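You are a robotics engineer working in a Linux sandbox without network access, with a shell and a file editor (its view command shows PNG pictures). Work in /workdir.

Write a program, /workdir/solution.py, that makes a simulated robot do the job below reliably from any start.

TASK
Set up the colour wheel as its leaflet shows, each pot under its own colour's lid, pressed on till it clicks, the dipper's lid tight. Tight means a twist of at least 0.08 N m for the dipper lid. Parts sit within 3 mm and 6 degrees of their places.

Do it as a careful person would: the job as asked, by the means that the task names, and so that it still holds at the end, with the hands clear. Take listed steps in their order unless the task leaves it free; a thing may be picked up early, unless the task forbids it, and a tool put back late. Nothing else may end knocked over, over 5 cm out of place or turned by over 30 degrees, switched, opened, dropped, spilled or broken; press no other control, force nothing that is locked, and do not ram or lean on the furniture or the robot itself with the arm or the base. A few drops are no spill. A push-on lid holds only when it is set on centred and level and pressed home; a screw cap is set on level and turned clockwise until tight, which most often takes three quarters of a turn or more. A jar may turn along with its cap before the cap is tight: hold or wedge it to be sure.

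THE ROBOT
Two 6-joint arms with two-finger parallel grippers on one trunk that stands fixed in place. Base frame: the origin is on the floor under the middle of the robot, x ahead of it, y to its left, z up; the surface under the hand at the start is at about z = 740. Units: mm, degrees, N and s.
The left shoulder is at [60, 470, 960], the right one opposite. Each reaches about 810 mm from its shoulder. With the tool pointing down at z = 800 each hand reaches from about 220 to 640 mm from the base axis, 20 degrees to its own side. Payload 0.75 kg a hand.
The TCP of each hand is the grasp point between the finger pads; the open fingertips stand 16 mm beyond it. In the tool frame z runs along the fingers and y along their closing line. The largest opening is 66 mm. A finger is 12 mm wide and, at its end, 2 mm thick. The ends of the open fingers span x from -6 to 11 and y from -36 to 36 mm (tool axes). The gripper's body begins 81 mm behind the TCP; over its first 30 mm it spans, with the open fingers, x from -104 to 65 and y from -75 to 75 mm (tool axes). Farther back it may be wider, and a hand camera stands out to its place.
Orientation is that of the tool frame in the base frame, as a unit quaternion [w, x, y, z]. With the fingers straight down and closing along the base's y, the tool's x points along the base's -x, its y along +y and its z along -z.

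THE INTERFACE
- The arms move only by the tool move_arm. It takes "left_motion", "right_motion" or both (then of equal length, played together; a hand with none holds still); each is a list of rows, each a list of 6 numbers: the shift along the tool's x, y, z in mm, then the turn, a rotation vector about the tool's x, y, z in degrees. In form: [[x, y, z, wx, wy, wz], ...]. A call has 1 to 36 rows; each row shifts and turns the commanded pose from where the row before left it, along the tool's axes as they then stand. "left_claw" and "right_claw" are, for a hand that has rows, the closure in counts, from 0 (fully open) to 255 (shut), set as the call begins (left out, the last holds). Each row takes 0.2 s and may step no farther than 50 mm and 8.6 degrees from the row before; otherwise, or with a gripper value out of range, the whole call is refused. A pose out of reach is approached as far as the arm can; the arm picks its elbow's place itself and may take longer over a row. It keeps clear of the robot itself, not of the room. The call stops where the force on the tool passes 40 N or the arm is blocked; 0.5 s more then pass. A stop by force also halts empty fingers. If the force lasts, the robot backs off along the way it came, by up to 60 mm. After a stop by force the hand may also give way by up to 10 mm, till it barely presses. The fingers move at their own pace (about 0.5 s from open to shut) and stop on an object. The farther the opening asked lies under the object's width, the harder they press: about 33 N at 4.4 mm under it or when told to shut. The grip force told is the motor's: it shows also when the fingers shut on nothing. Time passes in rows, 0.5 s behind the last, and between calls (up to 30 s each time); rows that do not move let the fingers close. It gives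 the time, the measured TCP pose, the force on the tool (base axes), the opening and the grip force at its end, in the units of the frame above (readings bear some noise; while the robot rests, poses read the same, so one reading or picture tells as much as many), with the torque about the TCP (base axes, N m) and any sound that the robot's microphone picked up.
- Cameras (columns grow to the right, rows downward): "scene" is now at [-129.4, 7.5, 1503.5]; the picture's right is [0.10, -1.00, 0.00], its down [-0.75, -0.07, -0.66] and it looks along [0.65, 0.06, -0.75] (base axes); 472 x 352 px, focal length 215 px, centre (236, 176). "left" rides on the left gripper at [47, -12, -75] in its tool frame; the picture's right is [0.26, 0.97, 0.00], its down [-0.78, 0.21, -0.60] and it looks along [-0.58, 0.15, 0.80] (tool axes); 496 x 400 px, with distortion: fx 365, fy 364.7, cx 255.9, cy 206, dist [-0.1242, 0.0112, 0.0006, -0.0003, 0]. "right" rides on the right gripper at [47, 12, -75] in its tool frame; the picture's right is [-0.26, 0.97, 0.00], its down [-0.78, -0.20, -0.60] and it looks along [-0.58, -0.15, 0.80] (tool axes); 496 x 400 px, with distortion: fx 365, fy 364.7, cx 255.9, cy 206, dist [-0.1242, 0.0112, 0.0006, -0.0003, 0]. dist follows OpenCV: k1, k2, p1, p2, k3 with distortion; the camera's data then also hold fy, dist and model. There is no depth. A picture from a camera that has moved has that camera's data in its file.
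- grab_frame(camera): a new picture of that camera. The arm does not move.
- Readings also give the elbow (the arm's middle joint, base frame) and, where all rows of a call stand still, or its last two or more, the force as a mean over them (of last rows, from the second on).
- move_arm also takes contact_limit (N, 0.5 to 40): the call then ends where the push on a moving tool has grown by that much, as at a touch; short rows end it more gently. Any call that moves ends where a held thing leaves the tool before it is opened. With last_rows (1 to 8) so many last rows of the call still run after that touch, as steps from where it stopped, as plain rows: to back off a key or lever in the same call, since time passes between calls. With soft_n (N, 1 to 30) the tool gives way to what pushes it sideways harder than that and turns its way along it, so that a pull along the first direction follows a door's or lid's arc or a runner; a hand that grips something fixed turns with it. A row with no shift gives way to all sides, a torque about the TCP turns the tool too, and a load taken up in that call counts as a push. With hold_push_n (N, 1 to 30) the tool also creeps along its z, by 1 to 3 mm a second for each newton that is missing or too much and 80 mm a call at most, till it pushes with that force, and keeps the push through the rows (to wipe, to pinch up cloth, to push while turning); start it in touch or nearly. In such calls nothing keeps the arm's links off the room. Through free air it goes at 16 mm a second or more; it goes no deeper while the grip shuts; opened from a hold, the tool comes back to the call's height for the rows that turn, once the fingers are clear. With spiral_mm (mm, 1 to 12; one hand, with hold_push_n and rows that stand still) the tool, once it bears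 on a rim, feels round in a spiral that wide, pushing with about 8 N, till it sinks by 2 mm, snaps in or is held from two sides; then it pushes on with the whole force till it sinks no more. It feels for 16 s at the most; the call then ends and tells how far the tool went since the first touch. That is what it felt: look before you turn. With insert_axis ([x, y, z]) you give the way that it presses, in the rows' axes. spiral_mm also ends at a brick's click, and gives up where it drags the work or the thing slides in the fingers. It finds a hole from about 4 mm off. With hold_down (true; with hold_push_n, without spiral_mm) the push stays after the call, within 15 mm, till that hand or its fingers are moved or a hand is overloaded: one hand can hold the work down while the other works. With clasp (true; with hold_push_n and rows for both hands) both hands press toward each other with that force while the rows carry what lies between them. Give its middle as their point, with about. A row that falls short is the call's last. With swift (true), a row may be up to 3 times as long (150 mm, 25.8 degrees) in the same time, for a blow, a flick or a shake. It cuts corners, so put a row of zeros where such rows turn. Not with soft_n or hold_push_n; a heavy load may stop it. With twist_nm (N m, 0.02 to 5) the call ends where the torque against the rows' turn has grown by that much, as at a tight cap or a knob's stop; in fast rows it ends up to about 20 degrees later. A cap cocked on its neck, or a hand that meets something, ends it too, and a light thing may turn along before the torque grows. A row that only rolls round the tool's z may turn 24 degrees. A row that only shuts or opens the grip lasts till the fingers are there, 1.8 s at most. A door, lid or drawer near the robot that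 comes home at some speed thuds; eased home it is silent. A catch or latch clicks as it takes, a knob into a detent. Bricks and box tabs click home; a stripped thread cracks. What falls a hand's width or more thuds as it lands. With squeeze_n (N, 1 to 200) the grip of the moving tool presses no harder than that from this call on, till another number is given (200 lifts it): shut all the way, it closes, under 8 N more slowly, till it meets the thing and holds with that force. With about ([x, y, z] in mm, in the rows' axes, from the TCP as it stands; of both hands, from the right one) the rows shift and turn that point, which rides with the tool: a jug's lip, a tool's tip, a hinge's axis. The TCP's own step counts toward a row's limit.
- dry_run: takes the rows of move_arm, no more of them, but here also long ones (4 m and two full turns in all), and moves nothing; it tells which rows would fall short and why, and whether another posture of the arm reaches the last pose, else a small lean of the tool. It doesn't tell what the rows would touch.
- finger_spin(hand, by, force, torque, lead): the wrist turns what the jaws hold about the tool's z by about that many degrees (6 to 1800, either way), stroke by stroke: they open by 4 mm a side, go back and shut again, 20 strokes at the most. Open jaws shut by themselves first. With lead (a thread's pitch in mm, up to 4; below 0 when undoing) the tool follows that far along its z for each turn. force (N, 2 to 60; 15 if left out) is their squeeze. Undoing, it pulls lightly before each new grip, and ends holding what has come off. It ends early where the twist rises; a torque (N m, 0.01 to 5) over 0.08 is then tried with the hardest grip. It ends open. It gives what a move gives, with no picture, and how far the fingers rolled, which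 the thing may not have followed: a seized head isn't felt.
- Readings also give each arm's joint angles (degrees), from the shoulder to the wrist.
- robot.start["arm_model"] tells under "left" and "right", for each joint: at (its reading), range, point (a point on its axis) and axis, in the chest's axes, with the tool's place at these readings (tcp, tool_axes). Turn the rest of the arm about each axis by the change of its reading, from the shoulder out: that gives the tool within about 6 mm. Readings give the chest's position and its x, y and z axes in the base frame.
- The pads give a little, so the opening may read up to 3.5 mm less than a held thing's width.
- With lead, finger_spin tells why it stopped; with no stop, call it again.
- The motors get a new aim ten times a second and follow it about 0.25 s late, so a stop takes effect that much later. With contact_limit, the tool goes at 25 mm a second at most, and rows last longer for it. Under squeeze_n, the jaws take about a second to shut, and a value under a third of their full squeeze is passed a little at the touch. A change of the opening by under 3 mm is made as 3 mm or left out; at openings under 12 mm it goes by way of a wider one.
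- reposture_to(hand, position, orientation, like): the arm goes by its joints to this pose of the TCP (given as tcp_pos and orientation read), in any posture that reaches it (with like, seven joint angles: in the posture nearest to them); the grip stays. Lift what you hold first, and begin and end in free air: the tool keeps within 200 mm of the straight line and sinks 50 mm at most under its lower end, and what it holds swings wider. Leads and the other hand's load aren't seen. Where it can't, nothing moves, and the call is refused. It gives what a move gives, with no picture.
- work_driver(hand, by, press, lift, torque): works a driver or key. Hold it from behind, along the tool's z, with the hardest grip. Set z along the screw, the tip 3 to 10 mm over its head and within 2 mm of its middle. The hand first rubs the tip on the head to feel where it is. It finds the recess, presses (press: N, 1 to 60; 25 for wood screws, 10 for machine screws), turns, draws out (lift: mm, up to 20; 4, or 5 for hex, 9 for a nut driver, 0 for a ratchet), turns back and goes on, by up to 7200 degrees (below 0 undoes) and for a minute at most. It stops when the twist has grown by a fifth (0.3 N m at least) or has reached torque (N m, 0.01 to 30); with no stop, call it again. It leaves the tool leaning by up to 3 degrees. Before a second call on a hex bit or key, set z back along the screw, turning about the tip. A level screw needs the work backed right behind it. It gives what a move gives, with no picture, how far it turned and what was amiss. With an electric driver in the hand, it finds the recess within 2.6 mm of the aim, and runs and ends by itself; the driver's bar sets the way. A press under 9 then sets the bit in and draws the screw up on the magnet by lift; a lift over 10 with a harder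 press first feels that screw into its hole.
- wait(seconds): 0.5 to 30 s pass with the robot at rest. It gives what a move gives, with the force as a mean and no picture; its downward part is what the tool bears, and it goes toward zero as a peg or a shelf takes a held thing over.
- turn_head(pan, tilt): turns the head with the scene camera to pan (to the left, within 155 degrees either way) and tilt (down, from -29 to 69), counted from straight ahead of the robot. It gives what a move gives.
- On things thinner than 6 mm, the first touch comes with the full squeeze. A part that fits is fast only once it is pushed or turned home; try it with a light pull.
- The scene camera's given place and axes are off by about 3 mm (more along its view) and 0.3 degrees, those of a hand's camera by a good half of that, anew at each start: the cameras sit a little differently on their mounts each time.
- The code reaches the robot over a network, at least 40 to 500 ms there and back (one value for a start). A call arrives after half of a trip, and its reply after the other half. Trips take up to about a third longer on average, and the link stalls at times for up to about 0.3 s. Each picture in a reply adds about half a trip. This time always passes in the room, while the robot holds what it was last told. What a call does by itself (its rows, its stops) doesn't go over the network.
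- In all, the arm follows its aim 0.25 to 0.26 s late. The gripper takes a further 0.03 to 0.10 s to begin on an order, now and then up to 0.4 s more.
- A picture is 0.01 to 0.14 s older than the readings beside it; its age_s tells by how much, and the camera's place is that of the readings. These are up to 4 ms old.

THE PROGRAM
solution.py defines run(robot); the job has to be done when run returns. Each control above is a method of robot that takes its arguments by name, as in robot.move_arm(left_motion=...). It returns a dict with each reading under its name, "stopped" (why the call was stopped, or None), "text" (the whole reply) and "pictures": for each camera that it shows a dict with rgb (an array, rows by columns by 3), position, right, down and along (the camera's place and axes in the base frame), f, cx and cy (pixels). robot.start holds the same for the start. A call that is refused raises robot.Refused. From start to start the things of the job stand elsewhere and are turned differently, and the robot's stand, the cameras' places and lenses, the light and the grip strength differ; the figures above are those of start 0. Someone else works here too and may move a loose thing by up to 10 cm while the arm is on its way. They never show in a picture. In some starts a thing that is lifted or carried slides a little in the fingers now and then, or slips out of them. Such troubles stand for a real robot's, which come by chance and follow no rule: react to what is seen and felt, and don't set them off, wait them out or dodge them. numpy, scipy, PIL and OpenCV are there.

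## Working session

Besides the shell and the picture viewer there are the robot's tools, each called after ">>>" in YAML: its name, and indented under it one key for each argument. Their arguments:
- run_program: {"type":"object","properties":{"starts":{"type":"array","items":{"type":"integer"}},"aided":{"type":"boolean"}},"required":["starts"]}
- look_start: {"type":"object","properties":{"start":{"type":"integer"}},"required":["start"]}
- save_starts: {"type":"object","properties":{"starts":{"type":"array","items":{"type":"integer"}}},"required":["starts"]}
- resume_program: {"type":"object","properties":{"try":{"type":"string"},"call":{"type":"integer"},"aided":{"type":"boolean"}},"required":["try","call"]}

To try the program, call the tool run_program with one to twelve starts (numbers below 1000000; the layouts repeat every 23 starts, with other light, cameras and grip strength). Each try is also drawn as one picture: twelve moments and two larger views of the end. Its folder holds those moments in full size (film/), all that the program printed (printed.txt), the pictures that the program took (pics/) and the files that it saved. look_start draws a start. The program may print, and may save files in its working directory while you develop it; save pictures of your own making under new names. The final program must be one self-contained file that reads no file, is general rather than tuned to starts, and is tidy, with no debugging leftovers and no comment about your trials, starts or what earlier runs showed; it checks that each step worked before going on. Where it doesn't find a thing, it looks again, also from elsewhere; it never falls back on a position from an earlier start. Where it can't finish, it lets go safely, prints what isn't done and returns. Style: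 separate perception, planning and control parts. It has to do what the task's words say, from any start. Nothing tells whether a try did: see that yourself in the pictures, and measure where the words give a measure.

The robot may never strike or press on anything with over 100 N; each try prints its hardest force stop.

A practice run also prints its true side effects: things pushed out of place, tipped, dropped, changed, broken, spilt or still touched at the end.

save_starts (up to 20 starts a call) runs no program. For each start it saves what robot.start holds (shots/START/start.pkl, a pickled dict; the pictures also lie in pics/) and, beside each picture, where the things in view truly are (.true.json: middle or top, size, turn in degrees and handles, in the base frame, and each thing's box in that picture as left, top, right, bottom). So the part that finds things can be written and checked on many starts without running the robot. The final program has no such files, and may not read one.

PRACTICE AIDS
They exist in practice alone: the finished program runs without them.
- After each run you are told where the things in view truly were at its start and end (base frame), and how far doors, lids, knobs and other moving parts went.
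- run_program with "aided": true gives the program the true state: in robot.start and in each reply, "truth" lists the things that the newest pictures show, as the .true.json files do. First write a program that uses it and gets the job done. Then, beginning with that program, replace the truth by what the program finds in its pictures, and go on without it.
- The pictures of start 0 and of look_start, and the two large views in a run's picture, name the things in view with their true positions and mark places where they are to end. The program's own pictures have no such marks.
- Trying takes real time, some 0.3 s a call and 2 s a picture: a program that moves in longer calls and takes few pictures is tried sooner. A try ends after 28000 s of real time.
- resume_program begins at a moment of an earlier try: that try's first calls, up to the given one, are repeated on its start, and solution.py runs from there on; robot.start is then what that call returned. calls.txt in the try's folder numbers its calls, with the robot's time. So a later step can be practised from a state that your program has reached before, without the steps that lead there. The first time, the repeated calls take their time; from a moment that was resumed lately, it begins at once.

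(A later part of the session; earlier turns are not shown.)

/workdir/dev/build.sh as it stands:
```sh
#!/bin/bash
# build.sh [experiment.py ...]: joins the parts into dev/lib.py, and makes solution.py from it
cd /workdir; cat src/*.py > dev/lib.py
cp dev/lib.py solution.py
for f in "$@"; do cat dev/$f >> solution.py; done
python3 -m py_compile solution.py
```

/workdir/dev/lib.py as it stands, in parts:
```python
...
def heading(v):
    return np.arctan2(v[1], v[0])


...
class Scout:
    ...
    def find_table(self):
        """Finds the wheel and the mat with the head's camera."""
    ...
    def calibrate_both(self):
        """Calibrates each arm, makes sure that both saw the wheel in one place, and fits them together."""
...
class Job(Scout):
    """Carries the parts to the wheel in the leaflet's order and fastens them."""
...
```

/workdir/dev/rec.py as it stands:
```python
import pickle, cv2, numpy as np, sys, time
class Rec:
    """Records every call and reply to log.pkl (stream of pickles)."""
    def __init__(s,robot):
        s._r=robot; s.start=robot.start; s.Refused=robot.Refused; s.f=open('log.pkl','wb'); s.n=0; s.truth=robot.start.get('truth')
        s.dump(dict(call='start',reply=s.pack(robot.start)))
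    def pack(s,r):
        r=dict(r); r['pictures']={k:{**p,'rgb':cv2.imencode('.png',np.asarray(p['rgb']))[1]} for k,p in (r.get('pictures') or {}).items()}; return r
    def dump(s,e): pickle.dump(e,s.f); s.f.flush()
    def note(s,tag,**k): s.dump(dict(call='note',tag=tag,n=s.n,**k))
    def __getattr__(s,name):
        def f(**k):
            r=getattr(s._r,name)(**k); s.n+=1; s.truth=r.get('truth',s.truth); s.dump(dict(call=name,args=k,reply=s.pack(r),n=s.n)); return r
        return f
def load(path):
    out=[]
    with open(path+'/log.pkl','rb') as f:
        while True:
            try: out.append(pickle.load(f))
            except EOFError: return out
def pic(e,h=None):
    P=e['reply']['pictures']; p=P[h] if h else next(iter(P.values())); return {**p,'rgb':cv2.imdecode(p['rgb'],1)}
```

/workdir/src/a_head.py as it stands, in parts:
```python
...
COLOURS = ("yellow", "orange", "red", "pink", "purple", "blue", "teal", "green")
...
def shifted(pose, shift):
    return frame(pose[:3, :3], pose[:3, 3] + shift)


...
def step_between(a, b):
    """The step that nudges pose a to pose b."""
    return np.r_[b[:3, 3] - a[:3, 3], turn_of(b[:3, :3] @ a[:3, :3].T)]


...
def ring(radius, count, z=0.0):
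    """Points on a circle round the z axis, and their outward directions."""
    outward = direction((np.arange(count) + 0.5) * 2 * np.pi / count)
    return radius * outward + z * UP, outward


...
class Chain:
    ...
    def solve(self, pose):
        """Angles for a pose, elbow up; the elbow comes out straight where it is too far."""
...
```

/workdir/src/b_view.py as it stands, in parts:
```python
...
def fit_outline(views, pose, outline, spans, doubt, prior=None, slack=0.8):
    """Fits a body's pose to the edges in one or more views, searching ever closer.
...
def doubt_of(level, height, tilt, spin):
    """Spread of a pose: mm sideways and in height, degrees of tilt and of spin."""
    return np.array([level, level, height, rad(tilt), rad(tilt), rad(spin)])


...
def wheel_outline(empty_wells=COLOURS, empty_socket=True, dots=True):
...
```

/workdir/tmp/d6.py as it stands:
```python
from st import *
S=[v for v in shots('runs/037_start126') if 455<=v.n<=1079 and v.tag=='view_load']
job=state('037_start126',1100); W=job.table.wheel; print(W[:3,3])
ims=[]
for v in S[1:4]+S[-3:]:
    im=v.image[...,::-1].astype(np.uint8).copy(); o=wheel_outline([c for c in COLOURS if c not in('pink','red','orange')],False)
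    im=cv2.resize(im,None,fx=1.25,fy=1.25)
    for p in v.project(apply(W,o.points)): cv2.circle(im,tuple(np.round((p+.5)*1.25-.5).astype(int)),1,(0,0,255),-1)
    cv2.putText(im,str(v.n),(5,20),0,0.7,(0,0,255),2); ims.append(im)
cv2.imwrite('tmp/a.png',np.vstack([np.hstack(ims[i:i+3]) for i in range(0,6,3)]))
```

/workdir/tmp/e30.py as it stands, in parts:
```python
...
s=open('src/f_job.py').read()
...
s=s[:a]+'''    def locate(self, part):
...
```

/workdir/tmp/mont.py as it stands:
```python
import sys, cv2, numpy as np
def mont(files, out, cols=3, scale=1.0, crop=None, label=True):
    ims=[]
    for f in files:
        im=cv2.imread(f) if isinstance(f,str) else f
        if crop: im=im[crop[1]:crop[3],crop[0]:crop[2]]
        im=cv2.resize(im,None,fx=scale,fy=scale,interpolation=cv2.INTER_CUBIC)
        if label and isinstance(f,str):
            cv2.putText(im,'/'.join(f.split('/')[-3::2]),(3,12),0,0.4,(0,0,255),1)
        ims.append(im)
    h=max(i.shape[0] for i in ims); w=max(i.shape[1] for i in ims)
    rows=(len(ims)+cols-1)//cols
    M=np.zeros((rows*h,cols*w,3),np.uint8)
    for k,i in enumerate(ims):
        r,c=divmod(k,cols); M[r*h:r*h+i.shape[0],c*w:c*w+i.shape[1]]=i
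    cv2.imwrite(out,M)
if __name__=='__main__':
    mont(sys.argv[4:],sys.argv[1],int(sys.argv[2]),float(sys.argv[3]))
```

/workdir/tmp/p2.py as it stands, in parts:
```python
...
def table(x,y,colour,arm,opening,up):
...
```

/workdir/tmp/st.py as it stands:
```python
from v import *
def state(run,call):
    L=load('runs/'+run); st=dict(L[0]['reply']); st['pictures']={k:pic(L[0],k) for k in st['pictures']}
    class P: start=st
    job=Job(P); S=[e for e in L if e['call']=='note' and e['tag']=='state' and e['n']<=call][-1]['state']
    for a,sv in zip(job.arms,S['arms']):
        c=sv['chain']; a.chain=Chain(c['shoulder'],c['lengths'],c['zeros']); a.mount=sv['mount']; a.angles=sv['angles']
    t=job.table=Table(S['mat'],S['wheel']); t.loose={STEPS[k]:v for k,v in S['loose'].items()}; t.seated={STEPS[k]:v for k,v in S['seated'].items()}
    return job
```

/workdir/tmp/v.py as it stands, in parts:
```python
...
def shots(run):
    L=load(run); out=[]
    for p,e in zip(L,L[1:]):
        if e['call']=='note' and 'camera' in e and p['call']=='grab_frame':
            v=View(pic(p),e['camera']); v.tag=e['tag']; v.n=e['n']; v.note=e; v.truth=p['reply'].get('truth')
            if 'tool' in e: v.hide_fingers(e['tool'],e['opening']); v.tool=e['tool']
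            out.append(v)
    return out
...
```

```bash
cd /workdir && dev/build.sh hook.py && cat > tmp/c1.py <<'E'
from v import *
import lib,sys
class Replay:
    class Refused(Exception): pass
    def __init__(s,L):
        s.L=[e for e in L if e['call']!='note']; s.i=0; s.start=s.un(s.L[0])
    def un(s,e):
        r=dict(e['reply']); r['pictures']={k:pic(e,k) for k in r['pictures']}; return r
    def __getattr__(s,name):
        def f(**k):
            s.i+=1; e=s.L[s.i]
            assert e['call']==name,(s.i,e['call'],name)
            return s.un(e)
        return f
if __name__=='__main__':
  for run in sys.argv[1:]:
    R=Replay(load('runs/'+run)); job=Job(R)
    fa=lib.fit_arms
    def f(models,wheel):
        r=fa(models,wheel); print(R.i,[len(m.sightings) for m in models],'seen',wheel[:3,3],'%.1f'%np.degrees(heading(wheel[:3,0])),'fit',r[1][:3,3],'misfit %.2f'%r[2]); return r
    lib.fit_arms=f
    job.find_table(); print(job.table.wheel[:3,3]); job.calibrate_both()
    lib.fit_arms=fa
    for a in job.arms: print(np.degrees(a.chain.zeros),a.chain.shoulder-a.read_chain.shoulder,a.chain.lengths-a.read_chain.lengths)
E
python3 tmp/c1.py 037_start126 037_start125 037_start121; cat runs/037_start126/printed.txt | head -40
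```

```text
[512.55 -33.62 769.  ]
8 [1] seen [516.39 -36.46 769.  ] -2.8 fit [506.12 -51.81 769.  ] misfit 0.01
10 [2] seen [507.39 -50.76 769.  ] -1.8 fit [505.53 -49.38 769.  ] misfit 0.61
12 [3] seen [504.96 -49.88 769.  ] -0.7 fit [505.44 -49.   769.  ] misfit 0.48
14 [4] seen [505.53 -49.   769.  ] -0.4 fit [505.59 -48.83 769.  ] misfit 0.48
16 [5] seen [505.76 -48.81 769.  ] -0.3 fit [505.6  -49.11 769.01] misfit 0.50
18 [6] seen [505.4  -49.37 769.  ] -0.5 fit [505.47 -49.03 769.01] misfit 0.51
20 [7] seen [505.33 -49.08 769.  ] -0.3 fit [505.5  -49.21 769.01] misfit 0.58
22 [8] seen [505.23 -48.04 769.  ] -0.3 fit [505.8  -49.13 769.01] misfit 0.50
24 [9] seen [506.21 -48.92 769.  ] -0.2 fit [505.64 -48.6  769.01] misfit 0.47
28 [1] seen [522.67 -52.59 769.  ] 5.4 fit [506.67 -15.44 769.  ] misfit 0.02
30 [2] seen [504.43 -22.11 769.  ] 5.9 fit [506.94 -16.34 769.  ] misfit 0.41
32 [3] seen [507.54 -15.69 769.  ] 0.9 fit [506.73 -16.79 769.01] misfit 0.39
34 [4] seen [505.87 -16.96 769.  ] 0.8 fit [506.1  -16.9  769.02] misfit 0.48
36 [5] seen [505.2  -16.01 769.  ] 1.6 fit [505.36 -17.07 769.02] misfit 0.80
38 [6] seen [505.66 -17.25 769.  ] 1.9 fit [505.36 -17.1  769.02] misfit 0.74
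40 [7] seen [504.65 -18.11 769.  ] 1.9 fit [505.34 -17.3  769.03] misfit 0.72
42 [8] seen [505.   -17.54 769.  ] 1.9 fit [505.22 -17.46 769.03] misfit 0.73
44 [9] seen [505.36 -17.58 769.  ] 2.1 fit [505.   -17.79 769.03] misfit 0.73
48 [9, 9] seen [506.27 -48.53 769.  ] -0.3 fit [516.94 -34.32 769.05] misfit 0.65
[ 1.39 -0.26 -0.4  -3.01 -0.24 -2.45] [-0.03  2.43 -0.62] [-1.48 -1.22  0.02]
[-1.67  0.07 -1.08  6.28 -1.43  3.41] [ 0.01 -2.46 -2.06] [-1.84 -1.1   0.25]
[506.29 -87.91 769.  ]
8 [1] seen [505.55 -90.21 769.  ] -5.1 fit [ 504.82 -101.83  769.  ] misfit 0.03
10 [2] seen [507.9  -99.66 769.  ] -3.8 fit [509.63 -96.23 769.01] misfit 0.18
12 [3] seen [509.66 -96.51 769.  ] -1.2 fit [510.3  -95.82 769.01] misfit 0.23
14 [4] seen [510.77 -95.31 769.  ] -1.0 fit [510.73 -94.64 769.01] misfit 0.32
16 [5] seen [510.72 -93.27 769.  ] -0.8 fit [510.24 -93.35 769.02] misfit 0.50
18 [6] seen [509.93 -93.81 769.  ] -0.5 fit [510.23 -93.37 769.02] misfit 0.43
20 [7] seen [509.88 -93.53 769.  ] -0.5 fit [510.04 -93.35 769.02] misfit 0.40
22 [8] seen [510.18 -93.51 769.  ] -0.4 fit [510.   -93.27 769.02] misfit 0.36
24 [9] seen [510.24 -93.37 769.  ] -0.4 fit [509.96 -93.17 769.02] misfit 0.35
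28 [1] seen [519.47 -86.12 769.  ] 0.2 fit [504.13 -80.79 769.  ] misfit 0.01
30 [2] seen [503.6  -81.43 769.  ] 0.8 fit [502.34 -79.72 769.  ] misfit 0.20
32 [3] seen [502.62 -79.97 769.  ] -0.3 fit [502.   -79.81 769.  ] misfit 0.25
34 [4] seen [501.59 -80.12 769.  ] 0.0 fit [501.55 -79.91 769.  ] misfit 0.37
36 [5] seen [500.6  -79.95 769.  ] 0.3 fit [501.07 -80.03 769.01] misfit 0.73
38 [6] seen [501.32 -79.72 769.  ] 0.7 fit [500.83 -80.3  769.01] misfit 0.69
40 [7] seen [500.85 -80.64 769.  ] 0.7 fit [500.83 -80.57 769.01] misfit 0.68
42 [8] seen [500.58 -80.61 769.  ] 0.8 fit [500.73 -80.57 769.01] misfit 0.71
44 [9] seen [500.5  -80.34 769.  ] 0.6 fit [500.08 -81.01 769.01] misfit 0.70
48 [9, 9] seen [510.53 -93.24 769.  ] -0.4 fit [508.8  -92.33 769.03] misfit 0.66
[-0.06 -0.24  0.31 -0.93 -1.32 -4.8 ] [-0.19  0.86 -0.91] [-0.92 -0.23  0.11]
[-1.32 -0.09 -0.08  2.35  1.78 -0.29] [ 0.19 -0.86 -0.84] [-0.54 -0.25  0.08]
[ 506.63 -140.57  769.  ]
8 [1] seen [ 516.17 -140.92  769.  ] -0.2 fit [ 505.   -144.62  769.  ] misfit 0.01
10 [2] seen [ 498.52 -148.73  769.  ] 1.6 fit [ 493.6  -152.9   769.01] misfit 0.34
12 [3] seen [ 494.19 -152.96  769.  ] -1.5 fit [ 492.46 -154.04  769.01] misfit 0.31
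14 [4] seen [ 493.45 -153.76  769.  ] -1.8 fit [ 492.74 -153.06  769.01] misfit 0.57
16 [5] seen [ 491.83 -152.52  769.  ] -1.6 fit [ 492.48 -152.84  769.01] misfit 0.61
18 [6] seen [ 492.63 -152.95  769.  ] -1.5 fit [ 492.56 -152.88  769.01] misfit 0.61
20 [7] seen [ 492.46 -152.8   769.  ] -1.5 fit [ 492.54 -152.84  769.01] misfit 0.63
22 [8] seen [ 492.65 -152.69  769.  ] -1.5 fit [ 492.61 -152.82  769.01] misfit 0.64
24 [9] seen [ 492.95 -152.92  769.  ] -1.5 fit [ 492.63 -152.71  769.01] misfit 0.71
28 [1] seen [ 513.27 -147.56  769.  ] -4.6 fit [ 512.01 -142.77  769.  ] misfit 0.00
30 [2] seen [ 514.69 -137.9   769.  ] -4.8 fit [ 511.9  -138.26  769.  ] misfit 0.28
32 [3] seen [ 512.18 -138.18  769.  ] -0.6 fit [ 511.02 -138.17  769.  ] misfit 0.39
34 [4] seen [ 511.13 -138.57  769.  ] -0.7 fit [ 511.44 -138.44  769.  ] misfit 0.39
36 [5] seen [ 510.6  -138.59  769.  ] -0.5 fit [ 511.22 -138.5   769.01] misfit 0.57
38 [6] seen [ 511.9  -138.44  769.  ] -0.2 fit [ 511.08 -138.59  769.01] misfit 0.54
40 [7] seen [ 511.02 -138.99  769.  ] -0.2 fit [ 511.01 -138.82  769.01] misfit 0.58
42 [8] seen [ 511.09 -138.38  769.  ] -0.2 fit [ 510.6  -138.94  769.02] misfit 0.53
44 [9] seen [ 510.95 -138.55  769.  ] -0.2 fit [ 510.51 -138.95  769.01] misfit 0.51
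48 [9, 9] seen [ 492.75 -152.78  769.  ] -1.5 fit [ 509.1  -139.62  769.02] misfit 0.66
[ 1.54 -0.24  0.18 -3.98  0.55  1.45] [ 0.23  0.91 -0.66] [-0.37 -0.51  0.11]
[ 0.09 -0.18  0.22 -0.13 -0.09 -4.68] [-0.27 -0.95 -0.53] [-0.41  0.12  0.02]
calls 1559 cpu 117
```

```bash
cd /workdir && grep -n "wheel\|install\|hover\|SLIP\|!!" runs/037_start126/trace.txt | cut -c1-150 | sed -n 1,110p
```

```text
2:  48   wheel True [  1.3 -30.7   0.1] -2.4
3:  48   < find_wheel L = [506.3 -48.5 769.2]<0.1@-156
16:  94    < hover R [ 566.2 -289.4  785.7]<126.0@100 = 
22: 100  > install dipper
67: 188     < hover L [516.6 -34.  805.2]<152.6@-49 = 
68: 188     wheel True [-0.1 -0.3 -0.3] -0.2
77: 197   wheel True [ 0.2 -0.1  0.1] 0.2
79: 199   wheel True [-0.4  0.   0. ] 0.0
80: 199   < find_wheel L = [516.7 -34.6 768.8]<0.1@-111
89: 210  < install = None
90: 210  > install dipper lid
100: 225     < hover R [516.  -38.1 824.2]<157.6@51 = 
101: 225     wheel True [ 0.6  0.  -0.3] 0.2
112: 243   wheel True [-0.2  0.   0.1] -0.1
122: 266    wheel True [ 0.4 -0.8 -0.1] -0.2
129: 284    !! right stopped in row 18 (right hand): the torque grew by the amount asked; the commanded pose is now the measured one None [513.7 -35.1
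131: 288    wheel True [ 0.3  0.2 -0.1] -0.0
134: 288  < install = None
135: 288  > install pink pot
145: 302     < hover L [469.1 -83.  794.8]<148.9@-40 = 
146: 302     wheel True [-1.1  2.2  0.3] 0.4
155: 312   wheel True [ 0.3 -0.5 -0.2] -0.2
157: 314   wheel True [ 0.2 -0.5  0.9] -0.0
158: 314   < find_wheel L = [517.1 -34.  769.4]<0.1@-125
171: 337     < hover R [470.1 -82.4 794.3]<164.2@41 = 
172: 337     wheel True [-0.8 -1.1 -0.7] -0.2
183: 351   wheel True [-0.2  0.4  0.3] -0.1
186: 351  < install = None
187: 351  > install red pot
197: 367     < hover L [352.9   1.5 776.5]<178.8@137 = 
212: 388     < hover R [ 517.9 -102.   796.7]<164.3@30 = 
213: 388     wheel True [-0.2 -0.8  0.4] 0.2
222: 402   wheel True [-0.1 -0.2 -0.3] -0.0
225: 402  < install = None
226: 402  > install orange pot
236: 416     < hover R [564.2 -83.5 795.3]<158.3@52 = 
237: 416     wheel True [ 0.1 -0.8  0.1] 0.4
246: 431   wheel True [-0.3  0.5 -0.1] 0.1
249: 431  < install = None
250: 431  > install yellow pot
260: 445     < hover L [353.1   1.8 776. ]<179.5@151 = 
275: 467     < hover R [582.9 -34.9 797.4]<153.3@31 = 
276: 467     wheel False [0. 0. 0.] 0.0
278: 470     wheel True [ 0.9  1.4 -0. ] -0.5
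279: 470     < find_wheel R = [516.4 -34.7 769.1]<0.0@10
281: 473     < hover R [584.2 -33.3 802. ]<153.8@40 = 
282: 473     wheel False [0. 0. 0.] 0.0
291: 492     < hover R [584.1 -33.3 801.8]<153.9@39 = 
292: 492     wheel False [0. 0. 0.] 0.0
294: 495     wheel True [ 0.1 -0.3 -0.1] 0.0
295: 495     < find_wheel R = [516.5 -34.9 769. ]<0.1@-27
297: 498     < hover R [584.3 -33.4 801.7]<154.1@39 = 
298: 498     wheel False [0. 0. 0.] 0.0
309: 522     < hover R [351.    3.5 779.4]<153.5@68 = 
324: 541     < hover R [583.6 -34.6 797.1]<153.1@31 = 
325: 541     wheel False [0. 0. 0.] 0.0
327: 544     wheel True [-0.3  0.   0.1] 0.1
328: 544     < find_wheel R = [516.2 -34.9 769.1]<0.1@-9
330: 547     < hover R [583.2 -34.2 794.4]<153.9@31 = 
331: 547     wheel False [0. 0. 0.] 0.0
340: 571     < hover R [582.8 -34.2 796.8]<153.7@31 = 
341: 571     wheel False [0. 0. 0.] 0.0
343: 574     wheel True [0.1 0.1 0.1] -0.0
344: 574     < find_wheel R = [516.4 -34.8 769.2]<0.1@15
346: 577     < hover R [582.9 -34.1 797.1]<153.8@31 = 
347: 577     wheel False [0. 0. 0.] 0.0
358: 597     < hover R [350.7   2.8 776.6]<153.7@70 = 
373: 616     < hover R [583.7 -34.2 796.3]<152.7@31 = 
374: 616     wheel False [0. 0. 0.] 0.0
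376: 619     wheel True [-0.2  0.1 -0.2] 0.0
377: 619     < find_wheel R = [516.2 -34.6 769. ]<0.1@2
379: 622     < hover R [583.4 -33.5 795.4]<153.4@30 = 
380: 622     wheel False [0. 0. 0.] 0.0
389: 644     < hover R [583.4 -33.5 795.3]<153.9@30 = 
390: 644     wheel False [0. 0. 0.] 0.0
392: 647     wheel True [0.6 0.2 0.1] -0.0
393: 647     < find_wheel R = [516.8 -34.5 769.1]<0.0@-17
395: 650     < hover R [584.3 -33.3 800.3]<153.9@39 = 
396: 650     wheel False [0. 0. 0.] 0.0
407: 669     < hover R [350.9   3.5 777.6]<153.6@68 = 
422: 688     < hover R [585.9 -32.9 795. ]<152.9@31 = 
423: 688     wheel False [0. 0. 0.] 0.0
425: 691     wheel True [-0.5  0.2 -0.2] 0.2
426: 691     < find_wheel R = [516.2 -34.3 768.9]<0.1@17
430: 693     < hover R [351.6   4.9 777. ]<154.0@70 = 
445: 711     < hover R [583.  -34.  796.7]<153.2@31 = 
446: 711     wheel False [0. 0. 0.] 0.0
448: 714     wheel True [0.7 0.1 0.2] -0.1
449: 714     < find_wheel R = [516.9 -34.2 769.1]<0.1@8
451: 717     < hover R [584.  -33.5 799.1]<154.4@41 = 
452: 717     wheel False [0. 0. 0.] 0.0
461: 741     < hover R [584.  -33.3 796.3]<153.5@31 = 
462: 741     wheel False [0. 0. 0.] 0.0
464: 744     wheel True [-0.2 -0.8 -0.1] -0.0
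465: 744     < find_wheel R = [516.8 -35.  769. ]<0.1@1
467: 747     < hover R [584.  -34.1 798.7]<154.2@41 = 
468: 747     wheel False [0. 0. 0.] 0.0
479: 771     < hover R [350.9   3.  776.4]<154.2@70 = 
494: 790     < hover R [583.8 -34.7 796.7]<153.0@31 = 
495: 790     wheel False [0. 0. 0.] 0.0
497: 793     wheel True [-0.   0.6 -0. ] 0.0
498: 793     < find_wheel R = [516.7 -34.5 769. ]<0.1@15
500: 796     < hover R [583.9 -33.5 796.4]<153.5@31 = 
501: 796     wheel False [0. 0. 0.] 0.0
510: 817     < hover R [583.7 -33.6 796.3]<153.5@30 = 
511: 817     wheel False [0. 0. 0.] 0.0
513: 820     wheel True [-0.   0.2  0.2] 0.1
514: 820     < find_wheel R = [516.7 -34.3 769.2]<0.1@-44
516: 823     < hover R [583.8 -33.2 796.5]<153.5@30 = 
517: 823     wheel False [0. 0. 0.] 0.0
```

```bash
cd /workdir && cat > tmp/c2.py <<'E'
from st import *
run='037_start126'
job=state(run,1100); W=job.table.wheel; R=job.arms[1]
S=shots('runs/'+run)
L=load('runs/'+run)
for v in S:
    if v.note['hand']=='right' and (v.n<46 or (v.tag in('view_load','inspect','find_wheel') and v.n<560)):
        a=R.chain.solve(v.tool)
        s=''
        if v.n>46:
            best=None
            for off in [np.zeros(3),*ring(5,6)[0],*ring(9,8)[0]]:
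                g=shifted(W,off); f=fit_outline([v],g,wheel_outline(COLOURS,False),(8,6,3,2),doubt_of(6,1,.3,4))
                if best is None or f.matched>best.matched: best=f
            s='%s %s %d/%d'%(step_between(W,best.pose)[:3],np.degrees(step_between(W,best.pose)[3:]),best.matched,best.in_view)
        print(v.n,v.tag,v.tool[:3,3],np.degrees(a),s)
E
python3 tmp/c2.py; python3 tmp/d6.py
```

```text
28 calibrate [434.1  -84.1  962.25] [ 47.68  58.75  23.37  -6.09 104.95  -0.58] 
30 calibrate [478.87 -82.64 899.16] [ 43.57  58.58  35.85  -3.26  83.97 -42.24] 
32 calibrate [413.39 -60.94 980.5 ] [ 51.07  55.02  26.64  -6.41 101.29   5.17] 
34 calibrate [461.79 -75.77 874.44] [ 46.15  50.44  56.39  -5.76  63.36 -34.35] 
36 calibrate [424.24 -14.08 904.14] [54.42 65.32 22.07 -9.86 91.99 38.51] 
38 calibrate [419.96 -77.2  982.01] [49.32 50.98 33.71 -6.2  97.43 -6.05] 
40 calibrate [440.68 -32.32 868.04] [51.12 54.99 49.27 -7.26 66.11 30.94] 
42 calibrate [412.86 -86.37 877.36] [49.58 36.85 81.79 -7.62 41.57  0.2 ] 
44 calibrate [464.35 -39.37 846.44] [48.67 66.43 31.02 -6.36 80.2  -1.88] 
94 view_load [ 570.18 -310.65  823.82] [   1.83   65.34   54.58   48.1    82.19 -122.65] [-2.3  -1.6  -0.81] [ 0.02 -0.16 -0.3 ] 70/285
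225 view_load [516.98 -39.54 863.49] [ 44.17  59.94  42.81  -2.68  58.16 -12.52] [ 0.01  0.78 -0.09] [ 0.06 -0.05  0.3 ] 131/243
243 inspect [506.83 -50.02 869.62] [ 44.07  55.92  49.13  -2.53  56.05 -13.06] [-0.21  0.75 -0.01] [ 0.04 -0.09  0.19] 202/263
337 view_load [473.94 -80.47 834.66] [45.34 52.62 60.94 -7.1  53.73  0.03] [-0.92  0.17  0.04] [-0.02 -0.06 -0.01] 193/288
347 view_load [468.71 -83.2  796.42] [ 44.61  55.08  64.37  -3.69  47.92 -12.44] [-1.35  0.23  0.42] [ 0.17 -0.02  0.2 ] 97/213
351 inspect [463.46 -91.41 845.52] [ 44.29  48.71  65.98  -3.6   52.54 -12.32] [-1.21  0.48  0.4 ] [ 0.   -0.1  -0.11] 174/299
388 view_load [521.43 -97.33 838.5 ] [41.59 57.6  50.8  -9.12 58.83  6.77] [-1.35 -0.24  0.7 ] [ 0.   -0.05  0.06] 93/167
402 inspect [ 509.72 -106.41  847.16] [41.84 52.87 58.19 -9.95 55.03  7.74] [-1.65 -0.46  0.46] [-0.06 -0.09  0.09] 144/190
416 view_load [566.66 -83.62 838.7 ] [ 37.52  64.64  38.6    0.08  58.34 -19.93] [-1.07 -0.92  0.36] [ 0.02 -0.04  0.56] 50/147
431 inspect [558.12 -95.81 844.05] [ 35.61  62.14  42.29   5.4   59.63 -34.73] [-2.15 -0.99  0.93] [ 0.02 -0.12  0.32] 111/155
467 view_load [581.24 -32.71 847.04] [ 43.11  75.49  17.09 -11.25  63.56   7.65] [ 3.92 -7.38  0.54] [ 0.04 -0.01 -0.64] 65/109
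470 find_wheel [428.87 -79.78 951.61] [48.41 55.71 31.02 -6.12 98.77 -0.14] [-0.83  0.67  0.49] [0.03 0.   0.04] 192/293
473 view_load [580.51 -33.6  840.84] [41.88 75.57 17.89 -6.54 62.95 -4.26] [ 4.17 -7.15  0.46] [0.   0.06 0.14] 72/125
488 view_load [586.32 -29.95 816.09] [41.69 78.78 16.61 -6.1  59.87 -4.83] [ 3.72 -7.52  0.83] [ 0.05 -0.07 -0.58] 61/137
492 view_load [582.28 -33.14 843.75] [41.83 76.51 15.5  -6.62 64.34 -4.24] [ 3.77 -8.35  0.6 ] [ 0.02 -0.01 -0.67] 77/116
495 find_wheel [431.06 -77.58 956.19] [48.46 56.41 28.82 -6.3  99.78 -0.42] [-0.72  0.35  0.39] [ 0.08 -0.01  0.08] 202/300
498 view_load [578.18 -34.3  832.18] [42.03 76.31 17.81 -6.82 63.25 -4.46] [ 3.46 -6.85  0.7 ] [ 0.13 -0.02 -0.45] 80/151
518 view_load [586.54 -33.28 809.62] [41.64 78.01 19.38 -6.84 57.93 -4.26] [ 2.85 -5.53  0.62] [ 0.08 -0.05 -0.71] 53/136
522 view_load [350.41  -0.73 824.15] [ 58.5   45.69  79.32   2.37  31.47 -23.34] [-1.03  1.83  0.56] [ 0.1  -0.12 -0.23] 86/123
541 view_load [580.45 -33.63 837.31] [ 43.05  75.8   18.2  -11.1   62.56   8.45] [ 3.44 -6.47  0.47] [ 0.03  0.06 -0.57] 69/127
544 find_wheel [431.53 -77.34 954.36] [48.34 56.71 28.62 -6.02 99.8  -0.23] [-1.05  0.4   0.49] [0.06 0.   0.12] 200/300
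547 view_load [580.39 -35.08 835.15] [ 43.01  76.53  16.98 -11.24  63.69   8.38] [ 5.15 -7.11 -0.05] [-0.03  0.13  0.52] 67/146
[517.23 -35.32 768.6 ]
```

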